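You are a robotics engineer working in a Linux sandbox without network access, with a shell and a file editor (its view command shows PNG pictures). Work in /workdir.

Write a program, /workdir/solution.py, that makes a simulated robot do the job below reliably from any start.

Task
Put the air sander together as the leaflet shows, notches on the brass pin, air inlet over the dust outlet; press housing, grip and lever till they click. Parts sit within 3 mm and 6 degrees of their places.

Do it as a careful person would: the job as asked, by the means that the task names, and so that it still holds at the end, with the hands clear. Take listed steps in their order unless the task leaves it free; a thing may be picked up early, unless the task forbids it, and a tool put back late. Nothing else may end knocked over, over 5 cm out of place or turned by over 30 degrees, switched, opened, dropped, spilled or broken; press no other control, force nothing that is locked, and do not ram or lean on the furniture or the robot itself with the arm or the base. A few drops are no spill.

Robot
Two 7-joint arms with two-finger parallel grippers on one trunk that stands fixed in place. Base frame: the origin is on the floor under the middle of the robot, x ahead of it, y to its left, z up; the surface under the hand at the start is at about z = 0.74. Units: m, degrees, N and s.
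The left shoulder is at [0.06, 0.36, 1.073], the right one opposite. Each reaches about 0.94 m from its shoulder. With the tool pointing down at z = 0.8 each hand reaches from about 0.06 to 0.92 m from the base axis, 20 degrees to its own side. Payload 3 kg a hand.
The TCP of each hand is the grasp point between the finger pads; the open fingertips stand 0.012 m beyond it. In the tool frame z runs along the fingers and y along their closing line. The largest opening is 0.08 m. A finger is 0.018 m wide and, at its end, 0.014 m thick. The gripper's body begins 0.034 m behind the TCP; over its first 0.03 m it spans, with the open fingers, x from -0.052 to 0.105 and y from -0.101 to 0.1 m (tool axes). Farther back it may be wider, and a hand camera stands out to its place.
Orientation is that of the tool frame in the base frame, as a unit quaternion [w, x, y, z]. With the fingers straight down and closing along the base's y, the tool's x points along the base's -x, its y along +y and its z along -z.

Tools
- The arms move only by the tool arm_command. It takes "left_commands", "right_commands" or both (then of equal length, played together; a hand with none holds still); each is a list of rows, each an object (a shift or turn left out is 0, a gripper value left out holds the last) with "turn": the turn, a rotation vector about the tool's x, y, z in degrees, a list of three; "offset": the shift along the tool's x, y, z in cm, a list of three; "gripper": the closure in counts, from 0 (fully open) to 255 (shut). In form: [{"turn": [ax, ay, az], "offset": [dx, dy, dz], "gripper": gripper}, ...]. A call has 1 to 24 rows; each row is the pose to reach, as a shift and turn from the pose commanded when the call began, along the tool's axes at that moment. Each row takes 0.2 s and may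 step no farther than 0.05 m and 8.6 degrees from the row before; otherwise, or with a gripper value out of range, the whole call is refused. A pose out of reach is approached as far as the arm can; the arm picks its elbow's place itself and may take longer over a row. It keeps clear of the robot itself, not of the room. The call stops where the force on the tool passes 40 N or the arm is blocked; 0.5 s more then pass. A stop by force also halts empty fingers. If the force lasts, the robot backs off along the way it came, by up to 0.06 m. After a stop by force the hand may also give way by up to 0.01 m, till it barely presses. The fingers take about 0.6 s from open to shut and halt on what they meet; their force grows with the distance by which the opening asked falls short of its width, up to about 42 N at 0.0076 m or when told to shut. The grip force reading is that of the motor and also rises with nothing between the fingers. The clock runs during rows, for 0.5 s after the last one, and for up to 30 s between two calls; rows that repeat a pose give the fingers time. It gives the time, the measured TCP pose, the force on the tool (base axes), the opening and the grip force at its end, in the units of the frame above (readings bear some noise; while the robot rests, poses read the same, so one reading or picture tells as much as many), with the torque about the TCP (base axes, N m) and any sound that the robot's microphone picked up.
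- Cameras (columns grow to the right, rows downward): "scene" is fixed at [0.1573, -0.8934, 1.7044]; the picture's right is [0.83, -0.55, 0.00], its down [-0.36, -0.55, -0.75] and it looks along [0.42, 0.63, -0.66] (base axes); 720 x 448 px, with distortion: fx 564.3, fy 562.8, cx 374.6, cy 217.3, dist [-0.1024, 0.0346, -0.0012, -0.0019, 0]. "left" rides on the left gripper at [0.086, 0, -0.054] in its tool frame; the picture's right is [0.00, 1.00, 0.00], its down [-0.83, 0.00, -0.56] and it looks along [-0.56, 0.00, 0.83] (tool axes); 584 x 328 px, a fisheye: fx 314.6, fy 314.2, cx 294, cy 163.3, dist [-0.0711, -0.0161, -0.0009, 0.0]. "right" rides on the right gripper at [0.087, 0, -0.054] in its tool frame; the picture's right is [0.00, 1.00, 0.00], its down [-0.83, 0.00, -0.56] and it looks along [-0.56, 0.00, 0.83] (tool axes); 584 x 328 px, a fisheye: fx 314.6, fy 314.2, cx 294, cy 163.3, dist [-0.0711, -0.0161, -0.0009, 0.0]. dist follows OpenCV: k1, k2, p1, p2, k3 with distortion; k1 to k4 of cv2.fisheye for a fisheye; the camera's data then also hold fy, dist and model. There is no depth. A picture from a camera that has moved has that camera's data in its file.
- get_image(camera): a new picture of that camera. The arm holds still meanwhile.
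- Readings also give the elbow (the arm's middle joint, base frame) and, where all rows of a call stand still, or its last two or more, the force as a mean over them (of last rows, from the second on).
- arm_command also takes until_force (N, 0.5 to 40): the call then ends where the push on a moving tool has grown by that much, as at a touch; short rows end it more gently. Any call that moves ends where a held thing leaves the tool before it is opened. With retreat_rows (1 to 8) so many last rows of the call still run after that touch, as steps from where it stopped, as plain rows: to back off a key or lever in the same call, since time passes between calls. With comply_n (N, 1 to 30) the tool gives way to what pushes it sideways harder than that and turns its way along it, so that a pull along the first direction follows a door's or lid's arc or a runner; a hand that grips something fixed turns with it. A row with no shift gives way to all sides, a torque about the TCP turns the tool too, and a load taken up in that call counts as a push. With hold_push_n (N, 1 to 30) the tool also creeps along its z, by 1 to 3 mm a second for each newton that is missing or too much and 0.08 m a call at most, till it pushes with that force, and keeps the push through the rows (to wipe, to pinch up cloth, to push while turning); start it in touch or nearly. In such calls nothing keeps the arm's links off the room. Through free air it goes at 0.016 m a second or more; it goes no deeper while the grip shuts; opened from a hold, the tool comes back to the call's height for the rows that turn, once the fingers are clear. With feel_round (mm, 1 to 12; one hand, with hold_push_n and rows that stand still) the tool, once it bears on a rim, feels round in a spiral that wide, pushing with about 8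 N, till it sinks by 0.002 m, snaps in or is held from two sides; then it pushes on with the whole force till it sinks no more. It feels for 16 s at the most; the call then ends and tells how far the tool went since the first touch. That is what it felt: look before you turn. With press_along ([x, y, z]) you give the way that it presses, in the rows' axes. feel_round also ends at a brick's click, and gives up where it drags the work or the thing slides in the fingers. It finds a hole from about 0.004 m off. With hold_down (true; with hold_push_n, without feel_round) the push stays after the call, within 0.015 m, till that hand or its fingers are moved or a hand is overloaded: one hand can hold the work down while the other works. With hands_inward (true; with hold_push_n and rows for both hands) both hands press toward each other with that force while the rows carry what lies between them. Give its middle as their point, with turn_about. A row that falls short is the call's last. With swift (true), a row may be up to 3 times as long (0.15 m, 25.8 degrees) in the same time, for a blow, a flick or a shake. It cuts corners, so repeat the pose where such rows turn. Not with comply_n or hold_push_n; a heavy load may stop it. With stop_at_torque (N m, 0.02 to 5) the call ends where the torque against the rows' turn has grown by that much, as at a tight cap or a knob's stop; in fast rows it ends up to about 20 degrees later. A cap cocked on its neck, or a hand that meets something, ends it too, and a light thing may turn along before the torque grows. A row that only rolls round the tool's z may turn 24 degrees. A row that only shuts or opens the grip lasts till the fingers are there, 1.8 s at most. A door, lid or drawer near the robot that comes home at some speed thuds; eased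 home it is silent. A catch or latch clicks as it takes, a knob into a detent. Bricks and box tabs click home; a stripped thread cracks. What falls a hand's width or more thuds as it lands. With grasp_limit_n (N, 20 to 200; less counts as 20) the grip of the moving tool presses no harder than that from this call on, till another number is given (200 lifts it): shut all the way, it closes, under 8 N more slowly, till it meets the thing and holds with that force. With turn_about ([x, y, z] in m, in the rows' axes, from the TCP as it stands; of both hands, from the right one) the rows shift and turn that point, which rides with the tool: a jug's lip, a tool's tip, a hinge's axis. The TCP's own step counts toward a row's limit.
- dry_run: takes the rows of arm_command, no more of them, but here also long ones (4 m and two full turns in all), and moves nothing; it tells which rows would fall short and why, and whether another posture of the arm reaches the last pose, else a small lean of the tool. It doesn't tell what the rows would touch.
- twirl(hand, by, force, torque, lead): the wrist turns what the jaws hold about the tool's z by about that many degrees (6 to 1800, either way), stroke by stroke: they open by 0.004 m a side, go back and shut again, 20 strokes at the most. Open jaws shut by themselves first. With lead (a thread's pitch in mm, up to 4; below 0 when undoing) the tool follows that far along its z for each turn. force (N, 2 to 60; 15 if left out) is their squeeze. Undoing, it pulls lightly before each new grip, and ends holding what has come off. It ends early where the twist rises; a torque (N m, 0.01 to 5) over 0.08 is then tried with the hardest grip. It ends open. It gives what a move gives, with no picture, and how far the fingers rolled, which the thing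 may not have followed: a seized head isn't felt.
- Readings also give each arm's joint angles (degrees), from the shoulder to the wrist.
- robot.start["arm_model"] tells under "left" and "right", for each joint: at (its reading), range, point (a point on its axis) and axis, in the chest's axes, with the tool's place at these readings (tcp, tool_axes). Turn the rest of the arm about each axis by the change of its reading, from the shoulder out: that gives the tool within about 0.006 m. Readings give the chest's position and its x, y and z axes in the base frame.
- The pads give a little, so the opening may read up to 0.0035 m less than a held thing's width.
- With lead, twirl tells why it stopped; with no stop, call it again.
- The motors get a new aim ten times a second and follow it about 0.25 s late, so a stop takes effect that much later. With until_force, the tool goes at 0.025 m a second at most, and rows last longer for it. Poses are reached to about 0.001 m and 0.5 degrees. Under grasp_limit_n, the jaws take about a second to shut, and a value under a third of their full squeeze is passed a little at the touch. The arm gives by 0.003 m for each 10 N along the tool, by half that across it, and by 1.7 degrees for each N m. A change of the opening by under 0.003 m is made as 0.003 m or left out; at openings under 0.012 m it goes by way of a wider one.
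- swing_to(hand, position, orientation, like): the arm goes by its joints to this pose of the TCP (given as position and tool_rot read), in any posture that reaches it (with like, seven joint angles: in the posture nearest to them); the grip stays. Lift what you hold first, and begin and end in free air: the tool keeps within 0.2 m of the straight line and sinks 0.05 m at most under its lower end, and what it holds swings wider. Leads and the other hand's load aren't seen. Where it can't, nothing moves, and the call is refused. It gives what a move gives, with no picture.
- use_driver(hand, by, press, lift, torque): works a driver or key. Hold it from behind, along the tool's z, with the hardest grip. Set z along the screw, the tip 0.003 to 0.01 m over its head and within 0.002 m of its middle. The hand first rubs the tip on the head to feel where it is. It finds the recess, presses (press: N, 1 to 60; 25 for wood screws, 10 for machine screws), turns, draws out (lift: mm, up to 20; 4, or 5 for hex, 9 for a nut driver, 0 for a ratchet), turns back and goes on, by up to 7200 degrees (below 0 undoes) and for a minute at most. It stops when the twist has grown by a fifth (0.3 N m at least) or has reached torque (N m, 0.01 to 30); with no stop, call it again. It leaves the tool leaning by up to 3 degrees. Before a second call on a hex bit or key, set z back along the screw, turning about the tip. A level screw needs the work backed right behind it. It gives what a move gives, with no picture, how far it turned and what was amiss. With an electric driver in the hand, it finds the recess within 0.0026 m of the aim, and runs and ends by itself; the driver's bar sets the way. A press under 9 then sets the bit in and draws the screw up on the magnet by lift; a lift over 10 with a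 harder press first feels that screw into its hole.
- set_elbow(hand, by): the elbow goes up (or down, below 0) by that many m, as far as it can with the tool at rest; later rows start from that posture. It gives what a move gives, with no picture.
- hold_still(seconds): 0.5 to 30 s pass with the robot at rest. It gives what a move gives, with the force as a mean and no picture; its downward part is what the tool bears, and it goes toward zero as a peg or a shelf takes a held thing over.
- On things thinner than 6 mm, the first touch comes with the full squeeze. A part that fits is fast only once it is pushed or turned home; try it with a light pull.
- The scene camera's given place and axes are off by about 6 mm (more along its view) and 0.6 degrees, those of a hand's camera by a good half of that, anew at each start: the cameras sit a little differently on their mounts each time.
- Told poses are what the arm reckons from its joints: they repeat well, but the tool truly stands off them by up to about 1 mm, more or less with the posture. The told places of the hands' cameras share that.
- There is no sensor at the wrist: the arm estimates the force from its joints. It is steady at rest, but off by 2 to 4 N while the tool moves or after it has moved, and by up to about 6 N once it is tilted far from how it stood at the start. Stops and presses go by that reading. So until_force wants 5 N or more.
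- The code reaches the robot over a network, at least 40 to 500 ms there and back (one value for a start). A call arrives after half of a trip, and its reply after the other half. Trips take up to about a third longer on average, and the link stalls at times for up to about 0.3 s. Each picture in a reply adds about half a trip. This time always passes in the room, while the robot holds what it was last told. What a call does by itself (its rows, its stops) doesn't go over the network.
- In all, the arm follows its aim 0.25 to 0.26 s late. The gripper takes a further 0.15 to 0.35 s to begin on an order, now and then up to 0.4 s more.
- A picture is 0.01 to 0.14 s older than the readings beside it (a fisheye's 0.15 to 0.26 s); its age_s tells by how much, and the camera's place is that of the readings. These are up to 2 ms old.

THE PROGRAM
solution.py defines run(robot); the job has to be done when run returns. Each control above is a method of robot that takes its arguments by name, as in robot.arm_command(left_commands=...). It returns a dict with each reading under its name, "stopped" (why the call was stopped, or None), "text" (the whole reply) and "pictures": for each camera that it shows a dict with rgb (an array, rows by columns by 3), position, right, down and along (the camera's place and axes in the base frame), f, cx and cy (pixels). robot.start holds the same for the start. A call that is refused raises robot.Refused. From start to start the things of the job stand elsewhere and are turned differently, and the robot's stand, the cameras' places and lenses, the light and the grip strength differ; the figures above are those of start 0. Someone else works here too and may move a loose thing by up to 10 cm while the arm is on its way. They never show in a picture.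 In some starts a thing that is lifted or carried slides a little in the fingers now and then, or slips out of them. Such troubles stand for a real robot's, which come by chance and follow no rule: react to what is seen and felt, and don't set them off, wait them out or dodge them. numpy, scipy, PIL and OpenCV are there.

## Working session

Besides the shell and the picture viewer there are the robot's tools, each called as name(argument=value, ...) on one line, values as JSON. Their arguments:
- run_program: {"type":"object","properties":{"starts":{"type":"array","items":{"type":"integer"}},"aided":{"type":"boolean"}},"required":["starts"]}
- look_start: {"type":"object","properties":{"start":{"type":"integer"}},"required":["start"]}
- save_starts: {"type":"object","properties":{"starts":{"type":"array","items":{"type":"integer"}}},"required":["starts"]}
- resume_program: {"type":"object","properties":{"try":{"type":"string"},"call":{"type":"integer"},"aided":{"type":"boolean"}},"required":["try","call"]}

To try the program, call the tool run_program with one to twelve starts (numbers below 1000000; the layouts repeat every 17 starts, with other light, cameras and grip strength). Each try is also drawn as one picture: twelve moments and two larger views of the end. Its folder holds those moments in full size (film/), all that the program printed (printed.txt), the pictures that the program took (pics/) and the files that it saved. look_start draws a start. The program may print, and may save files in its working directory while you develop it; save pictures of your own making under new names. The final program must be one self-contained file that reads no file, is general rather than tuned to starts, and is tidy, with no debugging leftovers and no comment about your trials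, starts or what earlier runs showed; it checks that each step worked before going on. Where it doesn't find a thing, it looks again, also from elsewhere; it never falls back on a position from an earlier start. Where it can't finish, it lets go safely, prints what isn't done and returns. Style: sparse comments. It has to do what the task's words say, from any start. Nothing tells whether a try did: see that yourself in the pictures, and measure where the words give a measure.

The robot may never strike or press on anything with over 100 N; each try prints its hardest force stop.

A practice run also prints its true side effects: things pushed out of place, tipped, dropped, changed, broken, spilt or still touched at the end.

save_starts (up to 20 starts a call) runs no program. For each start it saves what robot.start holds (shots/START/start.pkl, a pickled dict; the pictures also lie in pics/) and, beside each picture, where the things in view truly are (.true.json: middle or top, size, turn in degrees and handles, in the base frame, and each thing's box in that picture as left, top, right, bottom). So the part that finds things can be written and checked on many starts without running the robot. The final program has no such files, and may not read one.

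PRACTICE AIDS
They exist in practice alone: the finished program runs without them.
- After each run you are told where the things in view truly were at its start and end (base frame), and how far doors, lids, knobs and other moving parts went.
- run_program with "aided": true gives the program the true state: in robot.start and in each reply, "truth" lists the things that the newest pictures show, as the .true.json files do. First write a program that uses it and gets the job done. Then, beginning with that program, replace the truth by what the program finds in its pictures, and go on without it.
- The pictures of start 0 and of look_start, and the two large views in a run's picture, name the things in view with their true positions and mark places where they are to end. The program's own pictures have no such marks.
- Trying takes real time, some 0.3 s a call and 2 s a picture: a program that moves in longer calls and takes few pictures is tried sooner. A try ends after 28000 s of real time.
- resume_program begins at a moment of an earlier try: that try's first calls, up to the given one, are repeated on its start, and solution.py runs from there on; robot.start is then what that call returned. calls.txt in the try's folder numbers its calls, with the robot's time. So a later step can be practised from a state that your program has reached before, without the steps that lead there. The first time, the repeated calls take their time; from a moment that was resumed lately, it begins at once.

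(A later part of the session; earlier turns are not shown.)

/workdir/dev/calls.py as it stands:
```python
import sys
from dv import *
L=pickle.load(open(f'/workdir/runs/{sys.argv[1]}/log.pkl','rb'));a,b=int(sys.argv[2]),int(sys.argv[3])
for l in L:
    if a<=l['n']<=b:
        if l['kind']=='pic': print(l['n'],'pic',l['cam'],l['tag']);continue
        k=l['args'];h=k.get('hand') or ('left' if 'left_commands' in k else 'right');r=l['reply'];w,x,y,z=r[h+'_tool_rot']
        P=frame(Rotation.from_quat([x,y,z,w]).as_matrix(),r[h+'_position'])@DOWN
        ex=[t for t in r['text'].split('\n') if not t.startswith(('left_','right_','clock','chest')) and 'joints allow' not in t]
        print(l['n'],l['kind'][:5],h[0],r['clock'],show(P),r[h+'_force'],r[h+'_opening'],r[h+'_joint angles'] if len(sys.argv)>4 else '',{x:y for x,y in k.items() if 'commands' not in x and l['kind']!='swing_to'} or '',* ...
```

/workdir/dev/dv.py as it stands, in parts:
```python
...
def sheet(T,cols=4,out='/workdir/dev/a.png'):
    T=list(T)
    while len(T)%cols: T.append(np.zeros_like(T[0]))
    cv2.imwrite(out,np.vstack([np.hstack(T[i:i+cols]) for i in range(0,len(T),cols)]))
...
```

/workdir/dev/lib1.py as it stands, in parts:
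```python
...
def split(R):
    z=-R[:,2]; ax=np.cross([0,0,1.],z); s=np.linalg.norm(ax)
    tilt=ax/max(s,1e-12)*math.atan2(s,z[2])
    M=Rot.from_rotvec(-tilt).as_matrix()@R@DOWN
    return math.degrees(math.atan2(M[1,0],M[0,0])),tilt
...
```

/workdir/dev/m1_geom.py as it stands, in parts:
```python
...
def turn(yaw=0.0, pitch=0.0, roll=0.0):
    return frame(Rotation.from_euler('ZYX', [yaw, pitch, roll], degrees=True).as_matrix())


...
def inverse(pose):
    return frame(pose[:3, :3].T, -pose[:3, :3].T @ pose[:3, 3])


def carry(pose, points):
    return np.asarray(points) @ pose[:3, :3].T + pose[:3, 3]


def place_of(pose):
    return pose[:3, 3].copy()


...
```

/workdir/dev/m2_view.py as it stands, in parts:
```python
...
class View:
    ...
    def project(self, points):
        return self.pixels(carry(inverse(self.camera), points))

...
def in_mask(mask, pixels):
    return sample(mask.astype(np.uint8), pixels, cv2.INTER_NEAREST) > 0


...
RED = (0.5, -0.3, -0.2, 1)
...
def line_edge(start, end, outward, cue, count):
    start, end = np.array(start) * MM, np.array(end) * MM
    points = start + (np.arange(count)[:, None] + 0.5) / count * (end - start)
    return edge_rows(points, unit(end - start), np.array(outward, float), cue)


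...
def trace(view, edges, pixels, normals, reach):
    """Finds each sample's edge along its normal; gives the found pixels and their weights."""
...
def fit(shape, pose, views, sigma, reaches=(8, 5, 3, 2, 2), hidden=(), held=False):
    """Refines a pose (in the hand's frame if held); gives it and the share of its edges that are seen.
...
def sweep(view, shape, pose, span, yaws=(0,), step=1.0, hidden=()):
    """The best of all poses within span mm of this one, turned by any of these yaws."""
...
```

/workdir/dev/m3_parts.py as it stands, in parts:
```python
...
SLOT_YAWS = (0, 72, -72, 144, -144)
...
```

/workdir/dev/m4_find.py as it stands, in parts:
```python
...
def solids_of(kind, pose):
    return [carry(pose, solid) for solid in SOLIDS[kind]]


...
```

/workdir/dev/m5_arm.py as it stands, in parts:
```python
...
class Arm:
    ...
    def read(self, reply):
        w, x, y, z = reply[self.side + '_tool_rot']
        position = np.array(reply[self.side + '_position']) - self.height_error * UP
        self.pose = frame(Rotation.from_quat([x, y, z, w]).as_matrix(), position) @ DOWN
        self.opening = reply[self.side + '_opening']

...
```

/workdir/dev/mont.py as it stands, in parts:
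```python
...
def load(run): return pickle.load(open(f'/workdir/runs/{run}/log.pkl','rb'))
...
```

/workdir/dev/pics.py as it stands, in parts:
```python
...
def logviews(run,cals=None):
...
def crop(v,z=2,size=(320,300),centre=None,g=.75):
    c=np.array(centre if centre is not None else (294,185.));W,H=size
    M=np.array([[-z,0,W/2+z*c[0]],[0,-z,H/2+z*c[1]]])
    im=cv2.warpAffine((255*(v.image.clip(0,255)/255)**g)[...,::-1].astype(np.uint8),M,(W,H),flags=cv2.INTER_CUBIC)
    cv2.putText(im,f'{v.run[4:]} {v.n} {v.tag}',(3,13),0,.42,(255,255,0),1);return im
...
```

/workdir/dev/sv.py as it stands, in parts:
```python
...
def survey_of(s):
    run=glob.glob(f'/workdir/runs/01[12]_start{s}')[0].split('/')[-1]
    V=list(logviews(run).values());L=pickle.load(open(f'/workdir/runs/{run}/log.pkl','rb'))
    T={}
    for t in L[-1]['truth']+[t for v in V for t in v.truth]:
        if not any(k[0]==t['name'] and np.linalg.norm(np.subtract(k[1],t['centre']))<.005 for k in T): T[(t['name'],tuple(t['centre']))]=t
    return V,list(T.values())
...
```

View /workdir/dev/a.png

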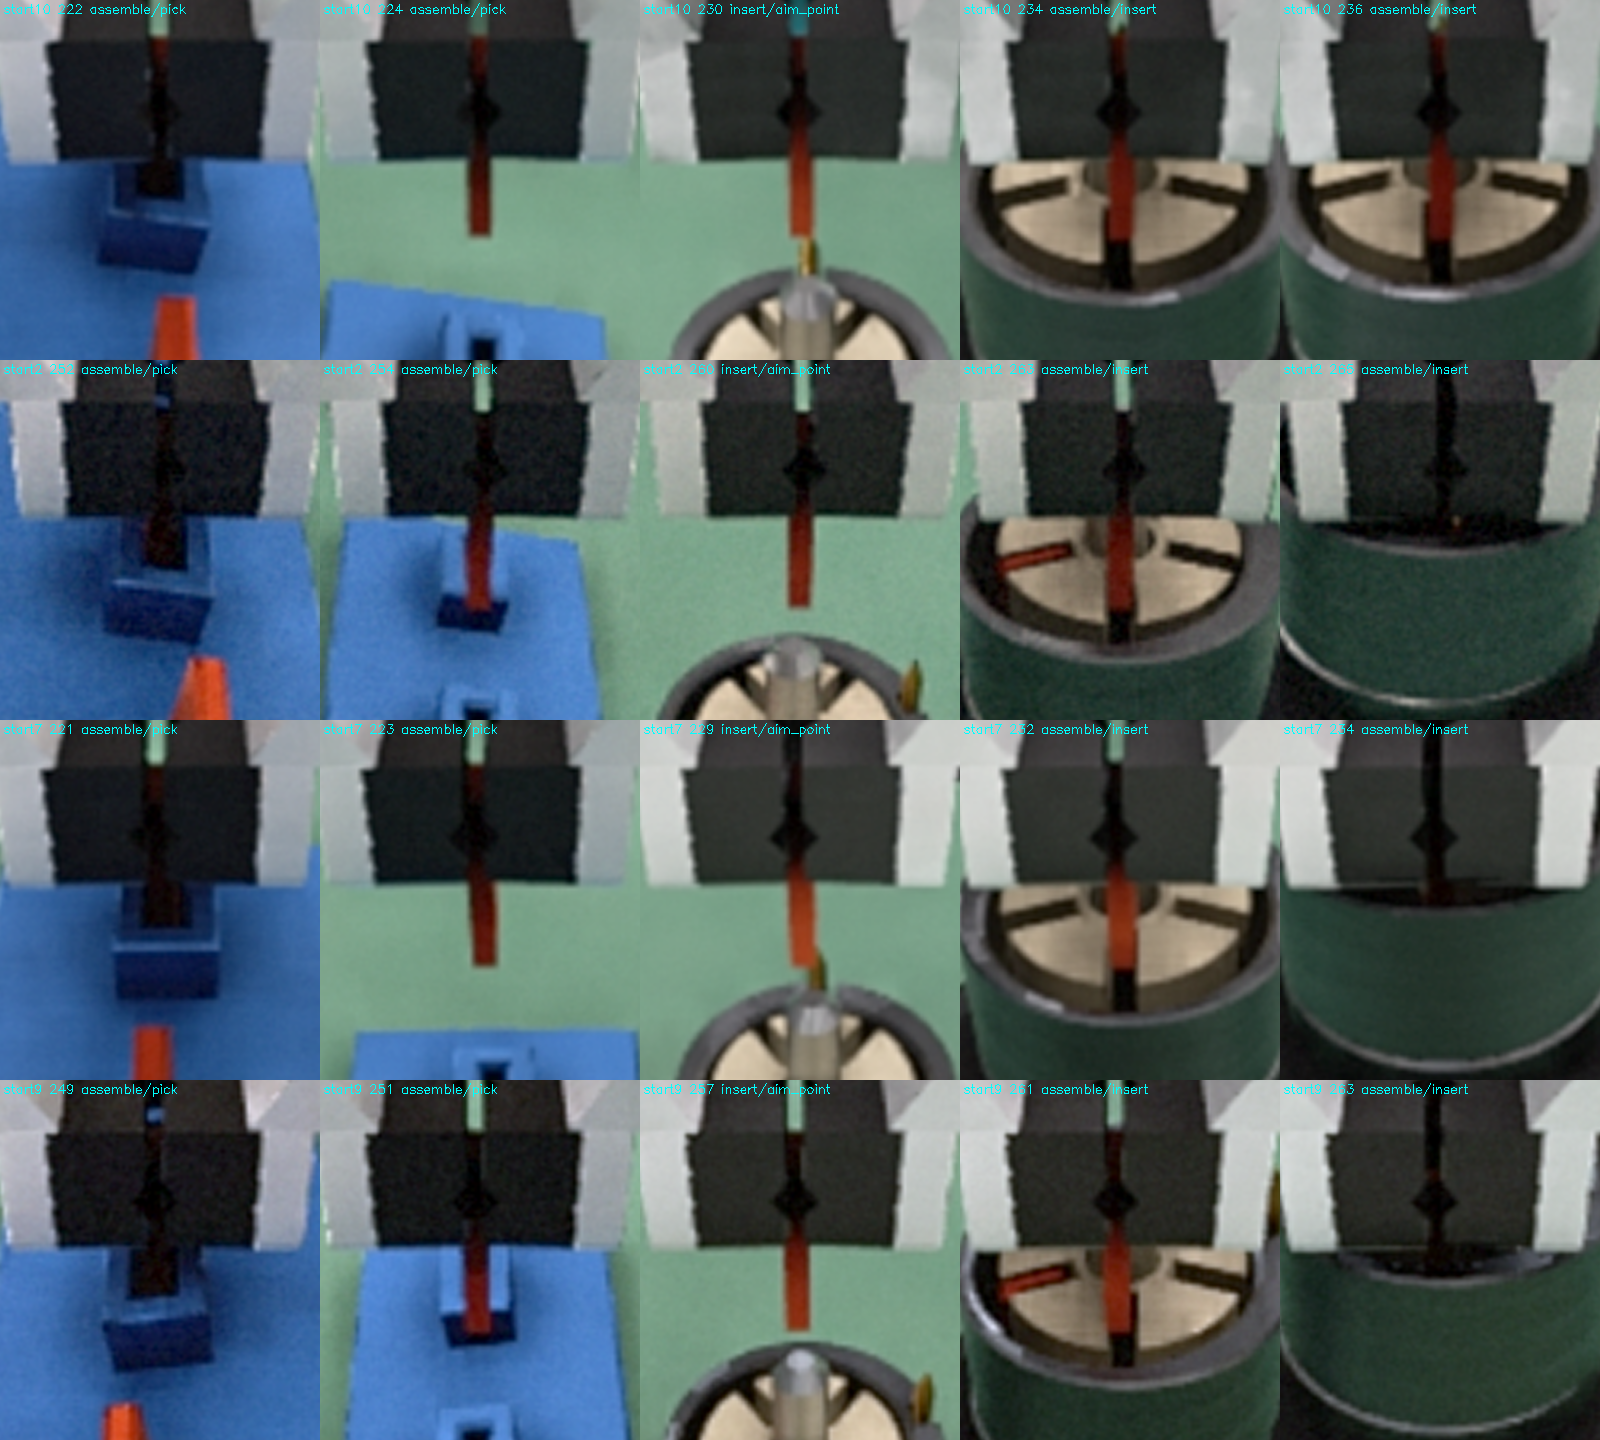

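```bash
cd /workdir/dev; cat > v7.py <<'E'
from pics import *
import glob
def tip_edges(eye):
    e=math.copysign(4.8,eye[0])
    return np.vstack([line_edge((e,s*1.4,0.7),(e,s*1.4,9),(0,s,0),RED,10) for s in(-1,1)]+[line_edge((e,-1,0),(e,1,0),(0,0,-1),RED,8)])
for run in sorted(glob.glob('/workdir/runs/015_start*')):
    run=run.split('/')[-1];V=logviews(run)
    tr=open(f'/workdir/runs/{run}/trace.txt').read().split('\n');k=None
    for t in tr:
        if '> insert' in t: k=int(t.split('vane ')[1][0])-1 if 'vane' in t else None;first=True
        if k is not None and '= lower 1.00 7' in t:
            n=int(t.split()[0]);left=float(t.split()[-1]);v=V[max(m for m in V if m<n)];held=v.load[1]
            aim=V[max(m for m in V if m<n and 'aim_point' in V[m].tag)];lift=V[max(m for m in V if m<n and 'pick' in V[m].tag)]
            out=[]
            for w in (lift,aim,v):
                g=sweep(w,tip_edges,w.hand@held,5,step=.5) if w is lift else w.hand@h
                p,s=fit(tip_edges,g,[w],(2,1,0,0,0,0),(3,2,2));h=inverse(w.hand)@p;out.append((inverse(held)@h)[:2,3]*1e3);out.append([s])
            rot=v.base@[s for kk,s in v.stack if kk=='rotor'][0]
            hid=solids_of('base',v.base)[2:]+solids_of('vane',p)
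            r2,s2=fit(rotor_edges,rot,[v],(1,1,0,0,0,1),(3,2,2),hid)
            e=[carry(inverse(r@turn(SLOT_YAWS[k])),place_of(p))*1e3 for r in (rot,r2)]
            print(run[4:],k,n,'OK ' if left<3 else 'XXX',np.concatenate(out).round(2),e[0][:2],e[1][:2],round(s2,2))
E
python3 v7.py
```

```text
start1 0 224 OK  [ 1.04 -0.05  1.    1.06  0.08  1.    1.08  0.09  0.79] [11.21 -0.16] [11.5  -0.09] 1.0
start1 1 255 OK  [0.71 0.24 1.   1.08 0.15 1.   0.81 0.24 0.89] [11.19 -0.1 ] [11.71 -0.32] 1.0
start1 2 292 OK  [ 0.57  0.09  0.86  0.81  0.07  1.    0.58 -0.2   0.64] [11.79  0.49] [11.96  0.55] 1.0
start1 3 332 OK  [0.64 0.14 1.   0.88 0.13 1.   0.58 0.23 1.  ] [11.63 -0.28] [11.81  0.  ] 1.0
start1 4 366 OK  [0.78 0.39 1.   1.06 0.2  1.   0.87 0.24 0.71] [12.12 -0.2 ] [12.22 -0.29] 1.0
start10 0 235 XXX [ 3.98  0.17  1.    4.06 -0.05  1.    3.5  -0.15  0.78] [9.04 0.15] [9.37 0.48] 1.0
start10 0 241 XXX [ 3.98  0.17  1.    4.06 -0.05  1.    3.5  -0.03  0.63] [ 8.86 -0.38] [ 9.26 -0.32] 1.0
start10 0 249 XXX [ 3.98  0.17  1.    4.06 -0.05  1.    3.45 -0.13  0.81] [8.79 0.34] [9.42 0.49] 1.0
start10 0 260 XXX [ 3.98  0.17  1.    4.06 -0.05  1.    3.47 -0.06  0.7 ] [ 8.93 -0.44] [ 9.28 -0.39] 1.0
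start10 0 270 XXX [ 3.98  0.17  1.    4.06 -0.05  1.    3.46 -0.1   0.85] [8.65 0.83] [9.3  0.96] 1.0
start10 0 280 XXX [ 3.98  0.17  1.    4.06 -0.05  1.    3.38 -0.15  0.85] [ 8.77 -0.85] [ 9.22 -0.69] 1.0
start10 0 292 XXX [ 3.98  0.17  1.    4.06 -0.05  1.    3.4  -0.09  0.85] [8.48 1.01] [9.21 1.1 ] 1.0
start11 0 216 OK  [ 0.36  0.07  0.93  0.61 -0.07  0.96  0.42  0.06  0.64] [12.1  -0.01] [12.4  0. ] 1.0
start11 1 264 OK  [ 1.19 -0.19  1.    1.3  -0.11  1.    1.3  -0.11  0.  ] [13.68 -0.12] [13.78 -0.29] 0.98
start11 2 298 OK  [ 1.46 -0.16  1.    1.51 -0.05  1.    1.45 -0.22  0.71] [10.6   0.22] [10.79  0.43] 1.0
start11 3 333 OK  [ 0.87  0.26  0.89  1.01  0.04  1.    0.98 -0.17  0.68] [11.25  0.16] [11.56  0.4 ] 1.0
start11 4 364 OK  [6.81 0.75 0.7  6.75 0.17 0.64 6.76 0.28 0.3 ] [ 5.55 -0.25] [ 5.76 -0.27] 1.0
start12 0 227 OK  [ 0.51 -0.27  0.82  0.69 -0.19  1.    0.52 -0.13  0.75] [12.02  0.27] [11.98  0.17] 1.0
start12 1 262 OK  [-1.77 -0.14  1.    0.16 -0.15  1.   -0.01 -0.12  0.68] [12.26  0.21] [12.25  0.22] 1.0
start12 2 293 OK  [ 1.47 -0.1   1.    1.4  -0.24  0.93  1.4  -0.24  0.  ] [13.99 -0.29] [13.96 -0.39] 1.0
start12 3 327 OK  [ 0.55 -0.16  1.    0.84 -0.21  1.    0.59 -0.06  0.64] [11.52  0.05] [11.74  0.04] 1.0
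start12 4 357 OK  [ 0.22 -0.35  1.    1.29 -0.21  1.    1.29 -0.21  0.  ] [13.66 -0.41] [13.69 -0.35] 1.0
start13 0 232 XXX [ 1.36 -0.14  1.    0.29 -0.02  1.    0.13 -0.11  0.68] [12.03  0.05] [12.25  0.34] 1.0
start13 0 239 XXX [ 1.36 -0.14  1.    0.29 -0.02  1.    0.2  -0.11  0.68] [11.99 -0.24] [11.66  0.12] 1.0
start13 0 244 OK  [ 1.36 -0.14  1.    0.29 -0.02  1.    0.21 -0.01  0.68] [12.47  0.06] [12.66  0.41] 1.0
start13 1 276 OK  [ 1.03  0.12  0.82  1.3   0.02  1.    1.13 -0.19  0.68] [11.4   0.28] [11.28  0.12] 1.0
start13 2 309 OK  [ 1.98 -0.18  1.    3.6  -0.14  1.    3.6  -0.14  0.  ] [16.06 -0.23] [16.08 -0.01] 1.0
start13 3 348 OK  [ 0.8  -0.14  0.89  1.06 -0.06  1.    0.77 -0.12  0.93] [11.26  0.07] [11.22  0.01] 1.0
start13 4 380 OK  [ 0.1   0.05  1.    1.37 -0.1   1.    1.37 -0.1   0.  ] [14.06  0.01] [13.71 -0.07] 1.0
start2 0 224 XXX [ 2.03  0.06  1.    2.03 -0.03  1.    1.88 -0.29  0.68] [10.37  0.34] [10.63  0.31] 1.0
start2 0 229 XXX [ 2.03  0.06  1.    2.03 -0.03  1.    1.77  0.01  0.71] [10.   -0.46] [10.66 -0.55] 1.0
start2 0 234 OK  [ 2.03  0.06  1.    2.03 -0.03  1.    1.86 -0.23  0.82] [10.37  0.5 ] [11.12  0.23] 1.0
start2 1 264 OK  [0.92 0.14 1.   1.18 0.01 1.   1.04 0.22 0.64] [11.35 -0.11] [11.34 -0.43] 1.0
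start2 2 301 OK  [ 1.2   0.03  0.82  1.36 -0.08  1.    1.21 -0.18  0.89] [11.51  0.21] [11.47  0.4 ] 1.0
start2 3 331 OK  [0.81 0.2  0.89 1.02 0.07 0.89 1.02 0.07 0.  ] [13.41  0.01] [13.06 -0.2 ] 1.0
start2 4 363 OK  [0.73 0.08 0.89 0.83 0.05 1.   0.83 0.05 0.  ] [13.18  0.05] [12.87  0.23] 1.0
start3 0 406 OK  [0.41 0.37 1.   0.3  0.28 0.93 0.11 0.21 0.64] [12.43 -0.39] [12.39 -0.36] 1.0
start3 1 443 OK  [1.09 0.46 1.   1.4  0.42 1.   1.4  0.42 0.  ] [13.71  0.57] [13.73  0.57] 1.0
start3 2 525 OK  [0.4  0.16 0.86 0.85 0.34 1.   0.64 0.42 0.68] [11.91 -0.45] [11.79 -0.24] 1.0
start3 3 558 OK  [0.23 0.22 0.89 0.72 0.36 1.   0.72 0.36 0.  ] [12.98  0.56] [12.97  0.6 ] 1.0
start4 0 216 OK  [ 1.03  0.17  1.    0.88  0.15  1.    0.69 -0.05  0.75] [11.52  0.09] [11.84  0.15] 1.0
start4 1 248 OK  [0.72 0.23 1.   1.04 0.23 1.   1.04 0.23 0.  ] [13.49  0.22] [13.21 -0.06] 1.0
start4 2 287 OK  [ 0.67 -0.07  1.    1.09  0.09  1.    0.71  0.16  0.57] [11.9  -0.06] [11.67 -0.07] 1.0
start6 0 254 OK  [ 1.24  0.13  1.    1.32 -0.1   1.    1.27 -0.18  0.75] [11.05  0.15] [11.23  0.05] 1.0
start6 1 291 OK  [ 1.16  0.1   1.   -0.58 -0.13  1.   -0.84 -0.31  0.64] [13.44  0.28] [13.59  0.36] 1.0
start6 2 339 XXX [ 0.95 -0.09  1.    1.18 -0.14  1.    0.96 -0.17  0.75] [11.    0.18] [10.96  0.26] 1.0
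start6 2 344 OK  [ 0.95 -0.09  1.    1.18 -0.14  1.    0.97 -0.12  0.71] [11.52 -0.42] [11.59 -0.34] 1.0
start6 3 380 OK  [ 0.61  0.07  0.93  0.88 -0.14  1.    0.88 -0.14  0.  ] [13.27 -0.19] [13.3  -0.01] 1.0
start7 0 233 OK  [ 1.39 -0.36  1.    1.29 -0.14  0.89  1.14  0.08  0.57] [11.38 -0.05] [11.29  0.08] 1.0
start7 1 272 OK  [-0.29 -0.17  0.79  0.01 -0.06  0.93  0.01 -0.06  0.  ] [12.35 -0.13] [12.13 -0.3 ] 1.0
start7 2 304 OK  [ 0.71 -0.04  0.89  0.97  0.03  1.    0.85  0.17  0.68] [11.9  -0.21] [11.87 -0.16] 1.0
start7 3 349 OK  [-0.07 -0.23  0.79  1.29 -0.03  1.    1.29 -0.03  0.  ] [13.72 -0.05] [13.48 -0.35] 1.0
start8 0 237 OK  [ 1.21  0.    1.    1.13 -0.02  0.96  1.05 -0.01  0.68] [11.67 -0.09] [11.89 -0.33] 1.0
start8 1 276 OK  [ 0.63 -0.25  1.    0.78 -0.14  1.    0.66  0.25  0.64] [11.89 -0.31] [11.67 -0.52] 1.0
start8 2 306 OK  [ 0.99 -0.36  1.    1.17 -0.13  1.    1.06 -0.17  0.71] [10.97  0.27] [11.05  0.36] 1.0
start8 3 345 OK  [-0.69 -0.34  1.    1.14 -0.21  1.    1.14 -0.21  0.  ] [13.41 -0.16] [13.43 -0.13] 1.0
start8 4 379 OK  [-0.04  0.06  1.    0.82 -0.08  1.    0.82 -0.08  0.  ] [13.12  0.05] [12.95  0.25] 1.0
start9 0 230 OK  [0.97 0.3  1.   0.79 0.39 1.   0.84 0.57 0.64] [11.93 -0.56] [11.94 -0.51] 1.0
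start9 1 262 OK  [0.93 0.42 1.   1.15 0.38 1.   1.06 0.51 0.64] [11.68 -0.67] [10.98 -0.76] 1.0
start9 2 294 OK  [1.7  0.26 0.89 1.91 0.37 1.   1.75 0.25 0.75] [10.81 -0.17] [10.73  0.07] 1.0
start9 3 326 OK  [0.18 0.35 1.   1.42 0.43 1.   1.42 0.43 0.  ] [13.96  0.45] [13.36  0.07] 1.0
start9 4 363 OK  [0.34 0.47 1.   1.16 0.47 1.   1.16 0.47 0.  ] [13.6  0.7] [13.78  0.21] 0.97
```

```bash
cd /workdir/dev; python3 calls.py 015_start13 229 245 | cut -c1-140; python3 calls.py 015_start6 336 345 | cut -c1-140; cat > v8.py <<'E'
from pics import *
T=[]
for run,ns in (('015_start13',(231,233,238,240,243)),('015_start6',(338,340,343,345,345)),('015_start2',(223,225,228,230,233))):
    V=logviews(run)
    T+=[crop(V[n],6,(320,300),V[n].project(carry(V[n].hand@V[n].load[1],[0,0,.002]))) for n in ns]
sheet(T,5)
E
python3 v8.py
```

```text
229 arm_c r 334.6 [577.30 -31.00 856.80 | 3.8 -0.3 -0.0] [-2.0, -0.5, 0.6] 0.0018  
230 arm_c r 336.5 [577.80 -30.70 849.90 | 3.8 -0.3 -0.0] [-2.9, -1.3, -1.0] 0.0018  
231 pic right assemble/insert
232 arm_c r 338.8 [577.40 -30.60 847.60 | 3.8 -0.3 -0.0] [-1.2, -1.9, -0.4] 0.0018  {'until_force': 7} stopped in row 6 (right hand): the fo
233 pic right assemble/insert
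234 arm_c r 340.2 [577.50 -30.30 850.90 | 3.8 -0.3 -0.0] [-1.8, -1.2, -1.4] 0.0018  
235 arm_c r 342.1 [577.10 -30.80 849.60 | 3.8 0.2 -0.2] [-1.7, -0.1, -0.8] 0.0018  
236 arm_c r 344.0 [578.20 -30.00 849.30 | 3.8 0.2 -0.2] [-1.1, -0.4, 0.3] 0.0018  
237 arm_c r 345.9 [578.00 -30.30 849.40 | 3.8 0.2 -0.2] [-0.9, -0.3, 0.2] 0.0018  
238 pic right assemble/insert
239 arm_c r 348.1 [578.20 -30.40 847.90 | 3.8 0.2 -0.2] [-1.7, -1.3, 0.0] 0.0018  {'until_force': 7} stopped in row 6 (right hand): the forc
240 pic right assemble/insert
241 arm_c r 349.5 [578.00 -30.20 851.50 | 3.8 0.2 -0.2] [-1.5, -0.5, -0.8] 0.0018  
242 arm_c r 351.4 [577.40 -31.10 849.70 | 3.8 -0.1 0.5] [-1.7, -0.3, 0.0] 0.0018  
243 pic right assemble/insert
244 arm_c r 356.2 [577.70 -31.70 831.40 | 3.8 -0.1 0.5] [-2.1, -1.5, -0.1] 0.0018  {'until_force': 7}
245 pic right assemble/insert
336 arm_c r 598.5 [637.20 42.90 855.30 | 23.7 0.2 0.4] [-1.3, -0.6, -0.6] 0.0016  
337 arm_c r 600.6 [638.00 43.10 848.70 | 23.7 0.2 0.4] [0.6, -1.2, 1.0] 0.0016  
338 pic right assemble/insert
339 arm_c r 603.8 [638.00 43.00 845.70 | 23.7 0.2 0.4] [0.1, -0.6, 0.7] 0.0016  {'until_force': 7} stopped in row 8 (right hand): the force 
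340 pic right assemble/insert
341 arm_c r 606.0 [638.00 43.10 850.80 | 23.7 0.2 0.4] [0.2, -1.1, -0.6] 0.0016  
342 arm_c r 608.2 [637.30 43.40 849.00 | 23.7 0.2 0.4] [-1.4, -1.0, -1.3] 0.0016  
343 pic right assemble/insert
344 arm_c r 613.6 [637.10 43.50 831.20 | 23.7 0.2 0.4] [0.9, -0.2, 0.0] 0.0016  {'until_force': 7}
345 pic right assemble/insert
```

View /workdir/dev/a.png

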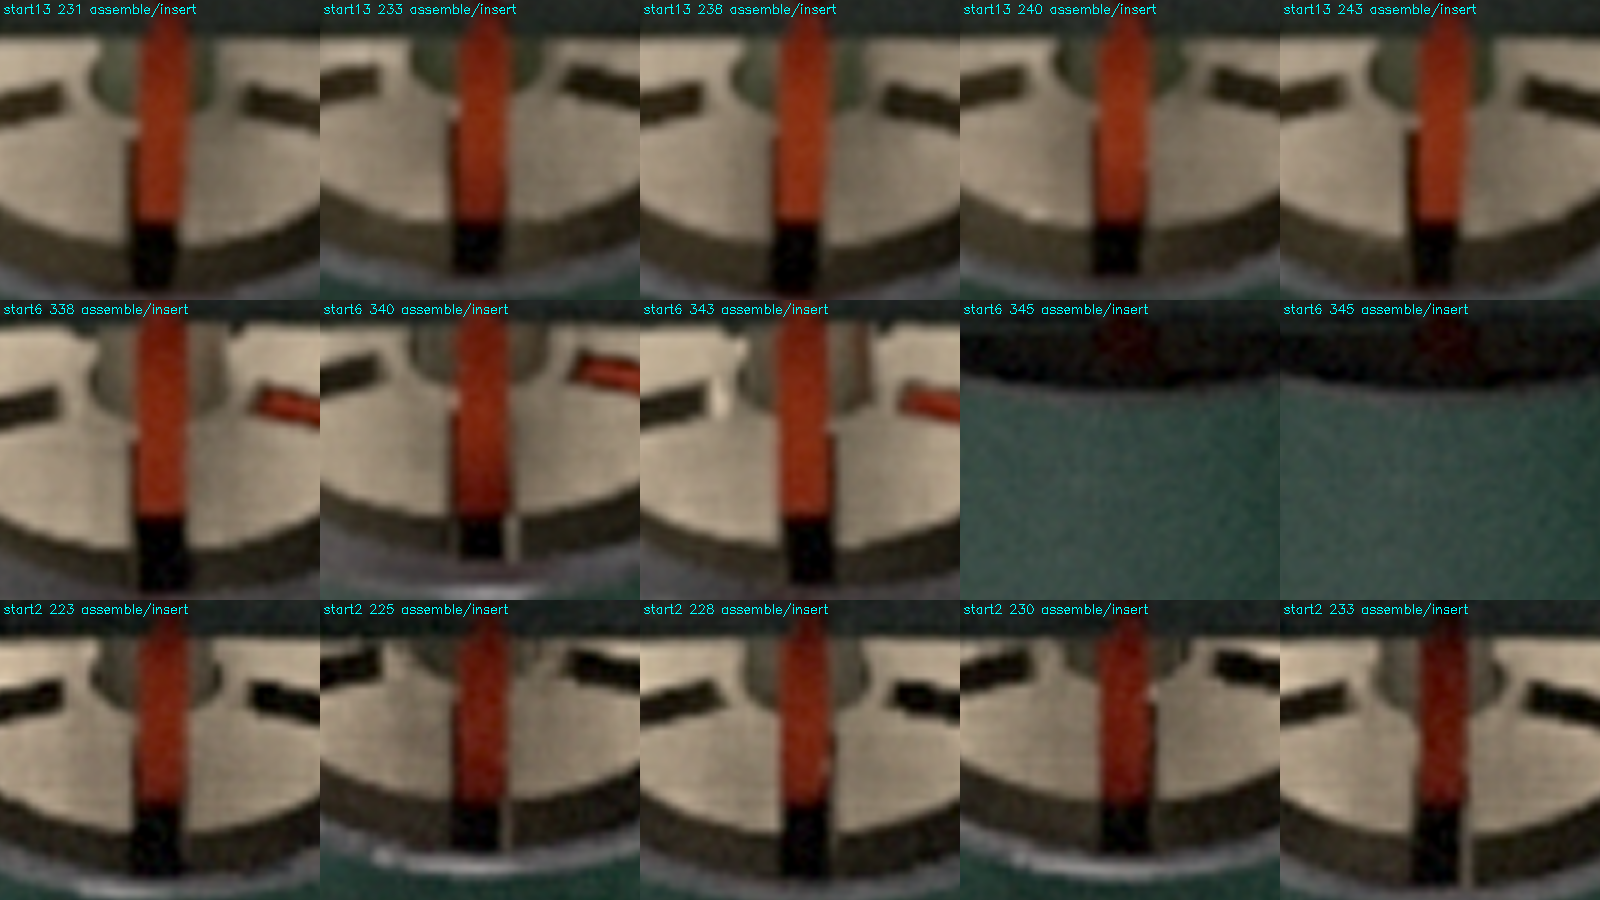

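```bash
cd /workdir/runs; for k in "lower end" rotor cylinder "upper end" bearing housing "palm" lever; do echo "== $k"; for r in 015_start*; do awk -v k="$k" -v r=${r#015_} '/> check_seat/ {on=($0 ~ k)} on && /fit / && !/base_edges/ {print r, $6,$7,$8,$10,$13; on=0}' $r/trace.txt; done | tr '\n' ';'; echo; done; sed -n '/assemble upper/,$p' 015_start2/trace.txt | grep -E "lower|!|> (press|insert)" | cut -c1-110
```

```text
== lower end
start1 [0.12 0.02 -0.13 0.0 0.51;start10 [0.16 0.17 0.02 0.0 0.71;start11 [-0.05 0.20 0.19 0.2 0.41;start12 [0.03 0.35 0.47 -0.5 0.72;start13 [0.14 -0.25 0.51 0.0 0.64;start2 [-0.12 -0.05 -0.10 0.0 0.55;start3 [-0.09 -0.08 -0.36 0.1 0.33;start4 [-0.11 0.22 0.66 -0.0 0.33;start6 [0.21 -0.26 0.08 0.0 0.59;start7 [-0.01 0.14 0.33 -0.4 0.56;start8 [0.02 -0.13 0.19 -0.0 0.49;start9 [-0.09 0.03 0.39 0.0 0.84;
== rotor
start1 [-0.03 -0.04 0.05 -0.0 1.00;start10 [0.04 -0.11 -0.48 0.1 1.00;start11 [-0.03 0.16 -0.06 0.3 0.94;start12 [-0.07 -0.19 -0.44 0.1 0.95;start13 [0.00 -0.12 0.47 -0.5 0.97;start2 [0.15 -0.12 0.12 0.3 1.00;start3 [-0.10 -0.08 -0.42 -0.5 0.96;start4 [0.11 0.07 -0.07 -0.1 0.96;start6 [-0.17 0.19 -0.06 0.1 0.94;start7 [-0.10 -0.16 0.18 -0.1 1.00;start8 [0.03 -0.07 0.21 -0.1 0.99;start9 [0.01 0.17 0.07 0.4 0.98;
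== cylinder
start1 [0.00 -0.27 0.16 -0.2 0.88;start10 [-0.17 0.13 0.08 -0.3 0.90;start11 [0.26 -0.16 -0.13 0.5 0.82;start12 [0.19 -0.30 0.50 -0.4 0.77;start13 [-0.35 -0.22 -1.13 -0.5 0.83;start2 [-0.21 0.32 -0.30 0.1 0.93;start3 [-0.11 0.21 0.09 0.1 0.94;start4 [-0.12 0.16 -0.21 -0.1 0.77;start6 [-0.16 -0.03 -0.48 -0.1 0.78;start7 [0.28 0.07 -0.43 0.4 0.81;start8 [-0.03 -0.06 -0.40 -0.6 0.90;start9 [-0.27 -0.09 -0.66 -0.2 0.92;
== upper end
start1 [0.20 0.17 -0.14 0.1 0.98;start11 [0.36 -0.20 0.04 0.2 0.92;start12 [0.09 0.14 -0.15 -0.2 0.91;start13 [-0.12 0.12 0.23 0.7 0.99;start2 [0.08 -0.18 -0.24 0.8 0.93;start8 [-0.05 -0.16 -0.19 0.0 0.98;start9 [0.11 0.33 0.42 0.3 0.96;
== bearing
start1 [-0.03 -0.10 0.94 -0.0 1.00;start11 [0.05 -0.10 1.69 -0.0 0.70;start13 [-0.15 0.02 0.66 0.0 0.95;start2 [-0.19 0.20 0.94 -0.0 1.00;
== housing
start1 [-0.03 0.01 -0.86 0.6 0.97;start11 [-0.10 0.16 -0.80 -0.4 0.86;start2 [0.37 0.24 -0.90 0.1 0.94;
== palm
start1 [0.19 0.04 0.70 0.2 0.93;start11 [0.15 0.02 0.35 -0.2 0.96;start2 [-0.44 -0.20 0.59 -0.1 0.84;
== lever
start2 [0.10 0.17 1.32 0.8 0.85;
 380    = lower 2.50 -> 0.20
 384   > insert right upper end plate 0
 396    = lower 1.00 13 -> 0.66
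 412    = lower 2.50 -> -0.10
 416   > insert right bearing 135
 426       ! stopped in row 13 (right hand): the force on the tool changed by as much as was asked; the comman
 426    = lower 1.00 13 -> 6.06
 428    = lower 1.00 22 -> 7.96
 443    = lower 2.50 -> 0.40
 447   > insert right housing 0
 458    = lower 1.50 13 -> 2.21
 461   > press right housing
 463       ! stopped in row 18 (right hand): the force on the tool changed by as much as was asked; the comman
 463    = lower 1.50 6 -> 5.10
 464       ! stopped in row 10 (right hand): the force on the tool changed by as much as was asked; the comman
 464    = lower 1.00 18 -> 15.10
 465       ! stopped in row 15 (right hand): the force on the tool changed by as much as was asked; the comman
 465    = lower 1.00 28 -> 14.20
 489    = lower 2.50 -> 0.34
 493   > insert left palm grip 90
 510    = lower 1.00 13 -> 2.25
 513   > press left palm grip
 515       ! stopped in row 20 (left hand): the force on the tool changed by as much as was asked; the command
 515    = lower 1.50 6 -> 6.14
 516       ! stopped in row 12 (left hand): the force on the tool changed by as much as was asked; the command
 516    = lower 1.00 18 -> 16.04
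 517       ! stopped in row 18 (left hand): the force on the tool changed by as much as was asked; the command
 517    = lower 1.00 28 -> 14.94
 538    = lower 2.50 -> 0.63
 542   > insert right lever 0
 553    = lower 1.00 13 -> 2.33
 556   > press right lever
 558       ! stopped in row 20 (right hand): the force on the tool changed by as much as was asked; the comman
 558    = lower 1.50 6 -> 5.80
 559       ! stopped in row 9 (right hand): the force on the tool changed by as much as was asked; the command
 559    = lower 1.00 18 -> 14.20
```

```bash
cd /workdir/dev; cat > v9.py <<'E'
from pics import *
T=[]
V=logviews('015_start2')
T+=[crop(v,2.2,(320,330),v.project(carry(v.base,[0,0,.075]))) for n,v in V.items() if 'check_seat' in v.tag]
V=logviews('015_start1')
T+=[crop(v,1,(320,330),(294,164)) for n,v in V.items() if 'aim_point' in v.tag and v.load[0]=='lever'][:2]
sheet(T,5)
E
python3 v9.py
```

```text
(no output)
```

View /workdir/dev/a.png

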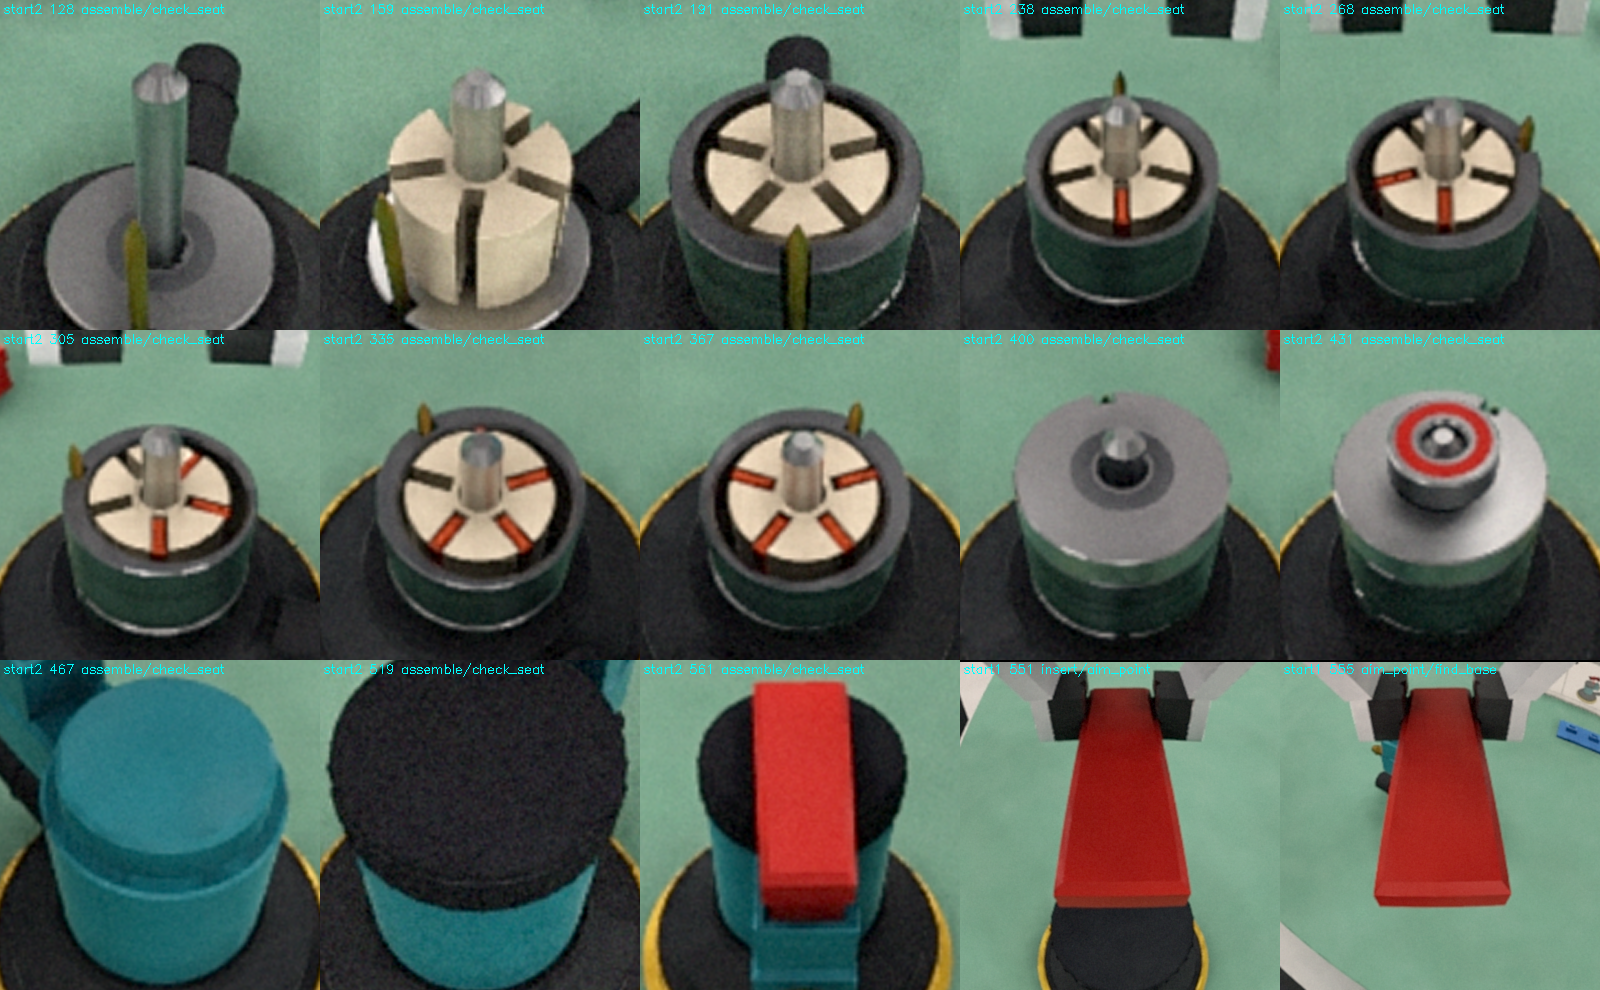

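```bash
cd /workdir/dev; cat > p2.py <<'E'
from sv import *
T=[]
for s in (39,50):
    V,tr=survey_of(s)
    for t in tr:
        if t['name'] in('throttle lever','leaflet','sander base','vane stand','lever rest'): print(s,t['name'],t['centre'],t['size'],t['yaw'],t['tilt'])
    c=np.array([t for t in tr if t['name']=='throttle lever'][0]['centre'])
    v=min(V,key=lambda v:np.linalg.norm(v.project(c)-(294,164)));T.append(crop(v,1.37,(800,450),(292,164)))
sheet(T,2)
for s in range(34,51):
    V,tr=survey_of(s);print(s,[(t['name'][-5:],t['centre'],t['yaw'],t['tilt']) for t in tr if 'lever' in t['name']])
E
python3 p2.py; python3 p1.py
```

```text
39 sander base [0.511, 0.048, 0.788] [0.148, 0.125, 0.097] -85.0 0
39 throttle lever [0.64, 0.043, 0.746] [0.07, 0.026, 0.023] -105.0 14
39 lever rest [0.7, -0.235, 0.747] [0.044, 0.06, 0.014] -90.0 0
39 vane stand [0.799, -0.141, 0.747] [0.203, 0.048, 0.015] -92.0 0
39 leaflet [0.975, 0.155, 0.873] [0.42, 0.193, 0.265] -85.0 0
50 sander base [0.612, -0.091, 0.788] [0.148, 0.125, 0.097] -91.0 0
50 throttle lever [0.788, -0.09, 0.746] [0.07, 0.026, 0.023] -78.0 14
50 lever rest [0.65, -0.335, 0.747] [0.044, 0.06, 0.014] -90.0 0
50 vane stand [0.755, -0.268, 0.747] [0.203, 0.048, 0.015] -87.0 0
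50 leaflet [0.948, -0.059, 0.873] [0.42, 0.193, 0.265] -83.0 0
34 [('lever', [0.832, -0.37, 0.746], 162.0, 14), (' rest', [0.7, -0.285, 0.747], -90.0, 0)]
35 [('lever', [0.652, -0.332, 0.746], 0.0, 14), (' rest', [0.6, -0.235, 0.747], -90.0, 0)]
36 [('lever', [0.673, -0.125, 0.746], -157.0, 14), (' rest', [0.6, -0.385, 0.747], -90.0, 0)]
37 [('lever', [0.614, -0.204, 0.746], 101.0, 14), (' rest', [0.65, -0.285, 0.747], -90.0, 0)]
38 [('lever', [0.683, -0.244, 0.746], -11.0, 14), (' rest', [0.6, -0.235, 0.747], -90.0, 0)]
39 [('lever', [0.64, 0.043, 0.746], -105.0, 14), (' rest', [0.7, -0.235, 0.747], -90.0, 0)]
40 [('lever', [0.575, -0.202, 0.746], -104.0, 14), (' rest', [0.75, -0.235, 0.747], -90.0, 0)]
41 [('lever', [0.673, 0.02, 0.746], -114.0, 14), (' rest', [0.7, -0.285, 0.747], -90.0, 0)]
42 [('lever', [0.727, -0.386, 0.746], 20.0, 14), (' rest', [0.6, -0.285, 0.747], -90.0, 0)]
43 [('lever', [0.777, -0.31, 0.746], -13.0, 14), (' rest', [0.6, -0.335, 0.747], -90.0, 0)]
44 [('lever', [0.669, -0.279, 0.746], 80.0, 14), (' rest', [0.6, -0.235, 0.747], -90.0, 0)]
45 [('lever', [0.871, -0.332, 0.746], 38.0, 14), (' rest', [0.7, -0.285, 0.747], -90.0, 0)]
46 [('lever', [0.442, -0.257, 0.746], 8.0, 14), (' rest', [0.7, -0.335, 0.747], -90.0, 0)]
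47 [('lever', [0.38, -0.161, 0.746], 97.0, 14), (' rest', [0.6, -0.335, 0.747], -90.0, 0)]
48 [('lever', [0.641, -0.402, 0.746], 124.0, 14), (' rest', [0.75, -0.385, 0.747], -90.0, 0)]
49 [('lever', [0.631, -0.33, 0.746], -12.0, 14), (' rest', [0.75, -0.285, 0.747], -90.0, 0)]
50 [('lever', [0.788, -0.09, 0.746], -78.0, 14), (' rest', [0.65, -0.335, 0.747], -90.0, 0)]
34 spots 1066 plL roL cyL vaR11 vaR14 vaR14 vaR14 vaR14 plL beL hoR grL *lever:shift4* 0.2s
35 spots 886 plL roL cyL vaL0 vaL0 vaR0 vaR0 vaR0 plL beL hoR grL leR 0.2s
36 spots 924 plL roL cyR vaR14 vaR14 vaR14 vaR14 vaR14 plL beR hoR grL leR 0.2s
37 spots 1008 plL roL cyL vaR8 vaR11 vaR11 vaR8 vaR4 plL beL hoL grL leR 0.2s
38 spots 853 plL roL cyL vaL0 vaR0 vaL0 vaR0 vaR0 plL beL hoR grL leR 0.2s
39 spots 1042 plL roL cyL vaR4 vaR0 vaR0 vaR0 vaR0 plL beL hoL grL *lever:blocked[]* 0.2s
40 spots 1047 plR roL cyL *vane:blocked['housing']* *vane:blocked['housing']* *vane:blocked['housing']* vaR4 vaR0 plL beL hoR grL leR 0.3s
41 spots 1026 plL roL cyL vaR0 vaR0 vaR0 vaR0 vaR0 plL beL hoR grL *lever:shift14* 0.2s
42 spots 901 plL roR cyL vaR0 vaR0 vaR0 vaR0 vaR0 plL beL hoR grL leR 0.2s
43 spots 942 plL roL cyR vaR8 vaR8 vaR8 vaR8 vaR0 plR beL hoR grL *lever:shift14* 0.2s
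44 spots 904 plL roL cyL vaR14 vaR14 vaL14 vaR14 vaR14 plL beL hoL grL leR 0.2s
45 spots 1036 plL roL cyL vaL4 vaR4 vaR11 vaR14 vaR14 plL beL hoL grL leR 0.2s
46 spots 1073 plR roL cyL vaR0 vaR8 vaR11 vaR11 vaR8 plL beL hoR grL leR 0.2s
47 spots 948 plR roR cyL vaR0 vaR0 vaR0 vaR0 vaR0 plL beL hoR grL leL 0.2s
48 spots 1065 plL *rotor:shift20* *cylinder:shift20* vaR14 vaR14 vaR14 vaR14 vaR14 *plate:shift10* beL hoR grR leR 0.2s
49 spots 1036 plL roL cyL vaR11 vaR14 vaR14 vaR8 vaR0 plL *bearing:shift30* hoR grL leR 0.2s
50 spots 1062 plL roR cyL vaR0 vaR0 vaR0 vaR0 vaR0 plL beL hoR grL *lever:blocked[]* 0.2s
```

View /workdir/dev/a.png

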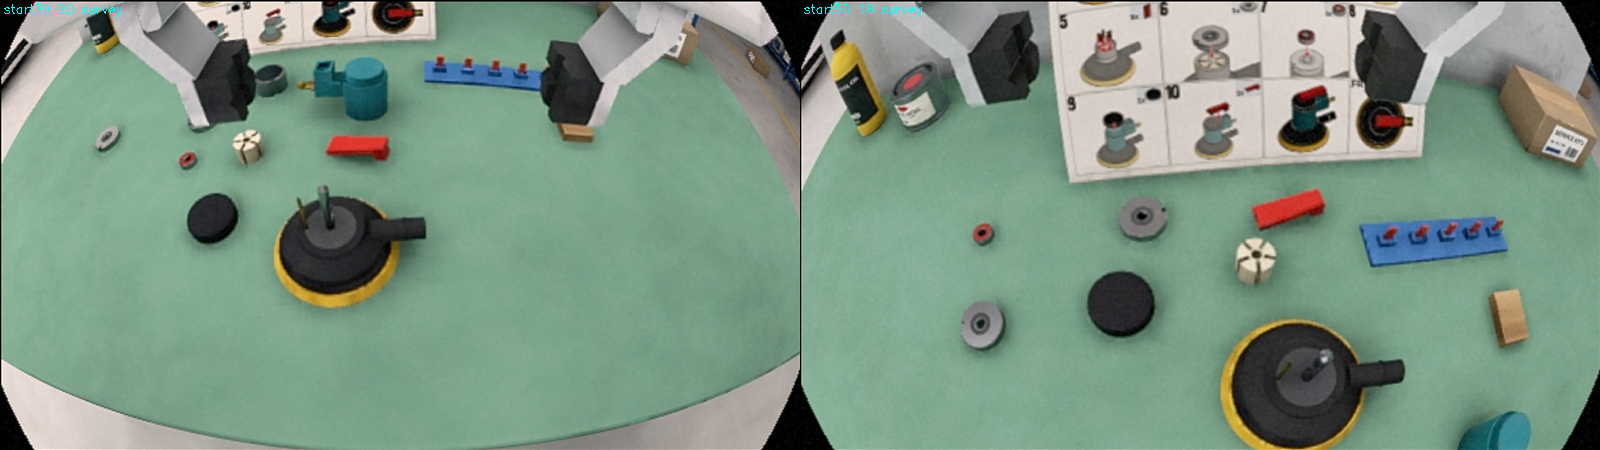

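```bash
cd /workdir/dev; cat > f1.py <<'E'
from pics import *
T=[]
for run,name in (('015_start13','sander housing'),('015_start3','rotor vane'),('015_start6','rotor vane')):
    V=logviews(run);c=[]
    for n,v in V.items():
        for t in v.truth or []:
            if t['name']==name and t['tilt']>30:
                p=v.project(np.array(t['centre']))
                if 40<p[0]<540 and 60<p[1]<300 and in_mask(v.clear,p[None])[0]: c.append((np.linalg.norm(place_of(v.camera)-t['centre']),n,t))
    c.sort(key=lambda e:e[0]);print(run,[(round(d,2),n) for d,n,t in c[:8]],c[0][2],min(n for d,n,t in c))
    for d,n,t in c[:1]+c[1::max(1,len(c)//4)][:3]: T.append(crop(V[n],(1.6 if 'hous' in name else 3)*d/.2,(400,330),V[n].project(np.array(t['centre']))))
sheet(T,4)
E
python3 f1.py
```

```text
015_start13 [(np.float64(0.17), 457), (np.float64(0.29), 461), (np.float64(0.37), 681), (np.float64(0.37), 474), (np.float64(0.37), 888), (np.float64(0.38), 711), (np.float64(0.38), 504), (np.float64(0.38), 918)] {'name': 'sander housing', 'centre': [0.466, -0.312, 0.761], 'size': [0.115, 0.058, 0.068], 'yaw': 92.0, 'tilt': 90, 'foot_top_z': [0.718, 0.804]} 457
015_start3 [(np.float64(0.26), 503), (np.float64(0.27), 468), (np.float64(0.28), 535), (np.float64(0.37), 1237), (np.float64(0.37), 823), (np.float64(0.37), 616), (np.float64(0.37), 1030), (np.float64(0.39), 646)] {'name': 'rotor vane', 'centre': [0.691, -0.097, 0.741], 'size': [0.01, 0.003, 0.025], 'yaw': 5.0, 'tilt': 90, 'foot_top_z': [0.74, 0.743]} 468
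015_start6 [(np.float64(0.14), 244), (np.float64(0.16), 597), (np.float64(0.2), 274), (np.float64(0.23), 506), (np.float64(0.23), 605), (np.float64(0.23), 463), (np.float64(0.23), 649), (np.float64(0.23), 601)] {'name': 'rotor vane', 'centre': [0.839, -0.073, 0.747], 'size': [0.01, 0.003, 0.025], 'yaw': 70.0, 'tilt': 90, 'foot_top_z': [0.746, 0.749]} 244
```

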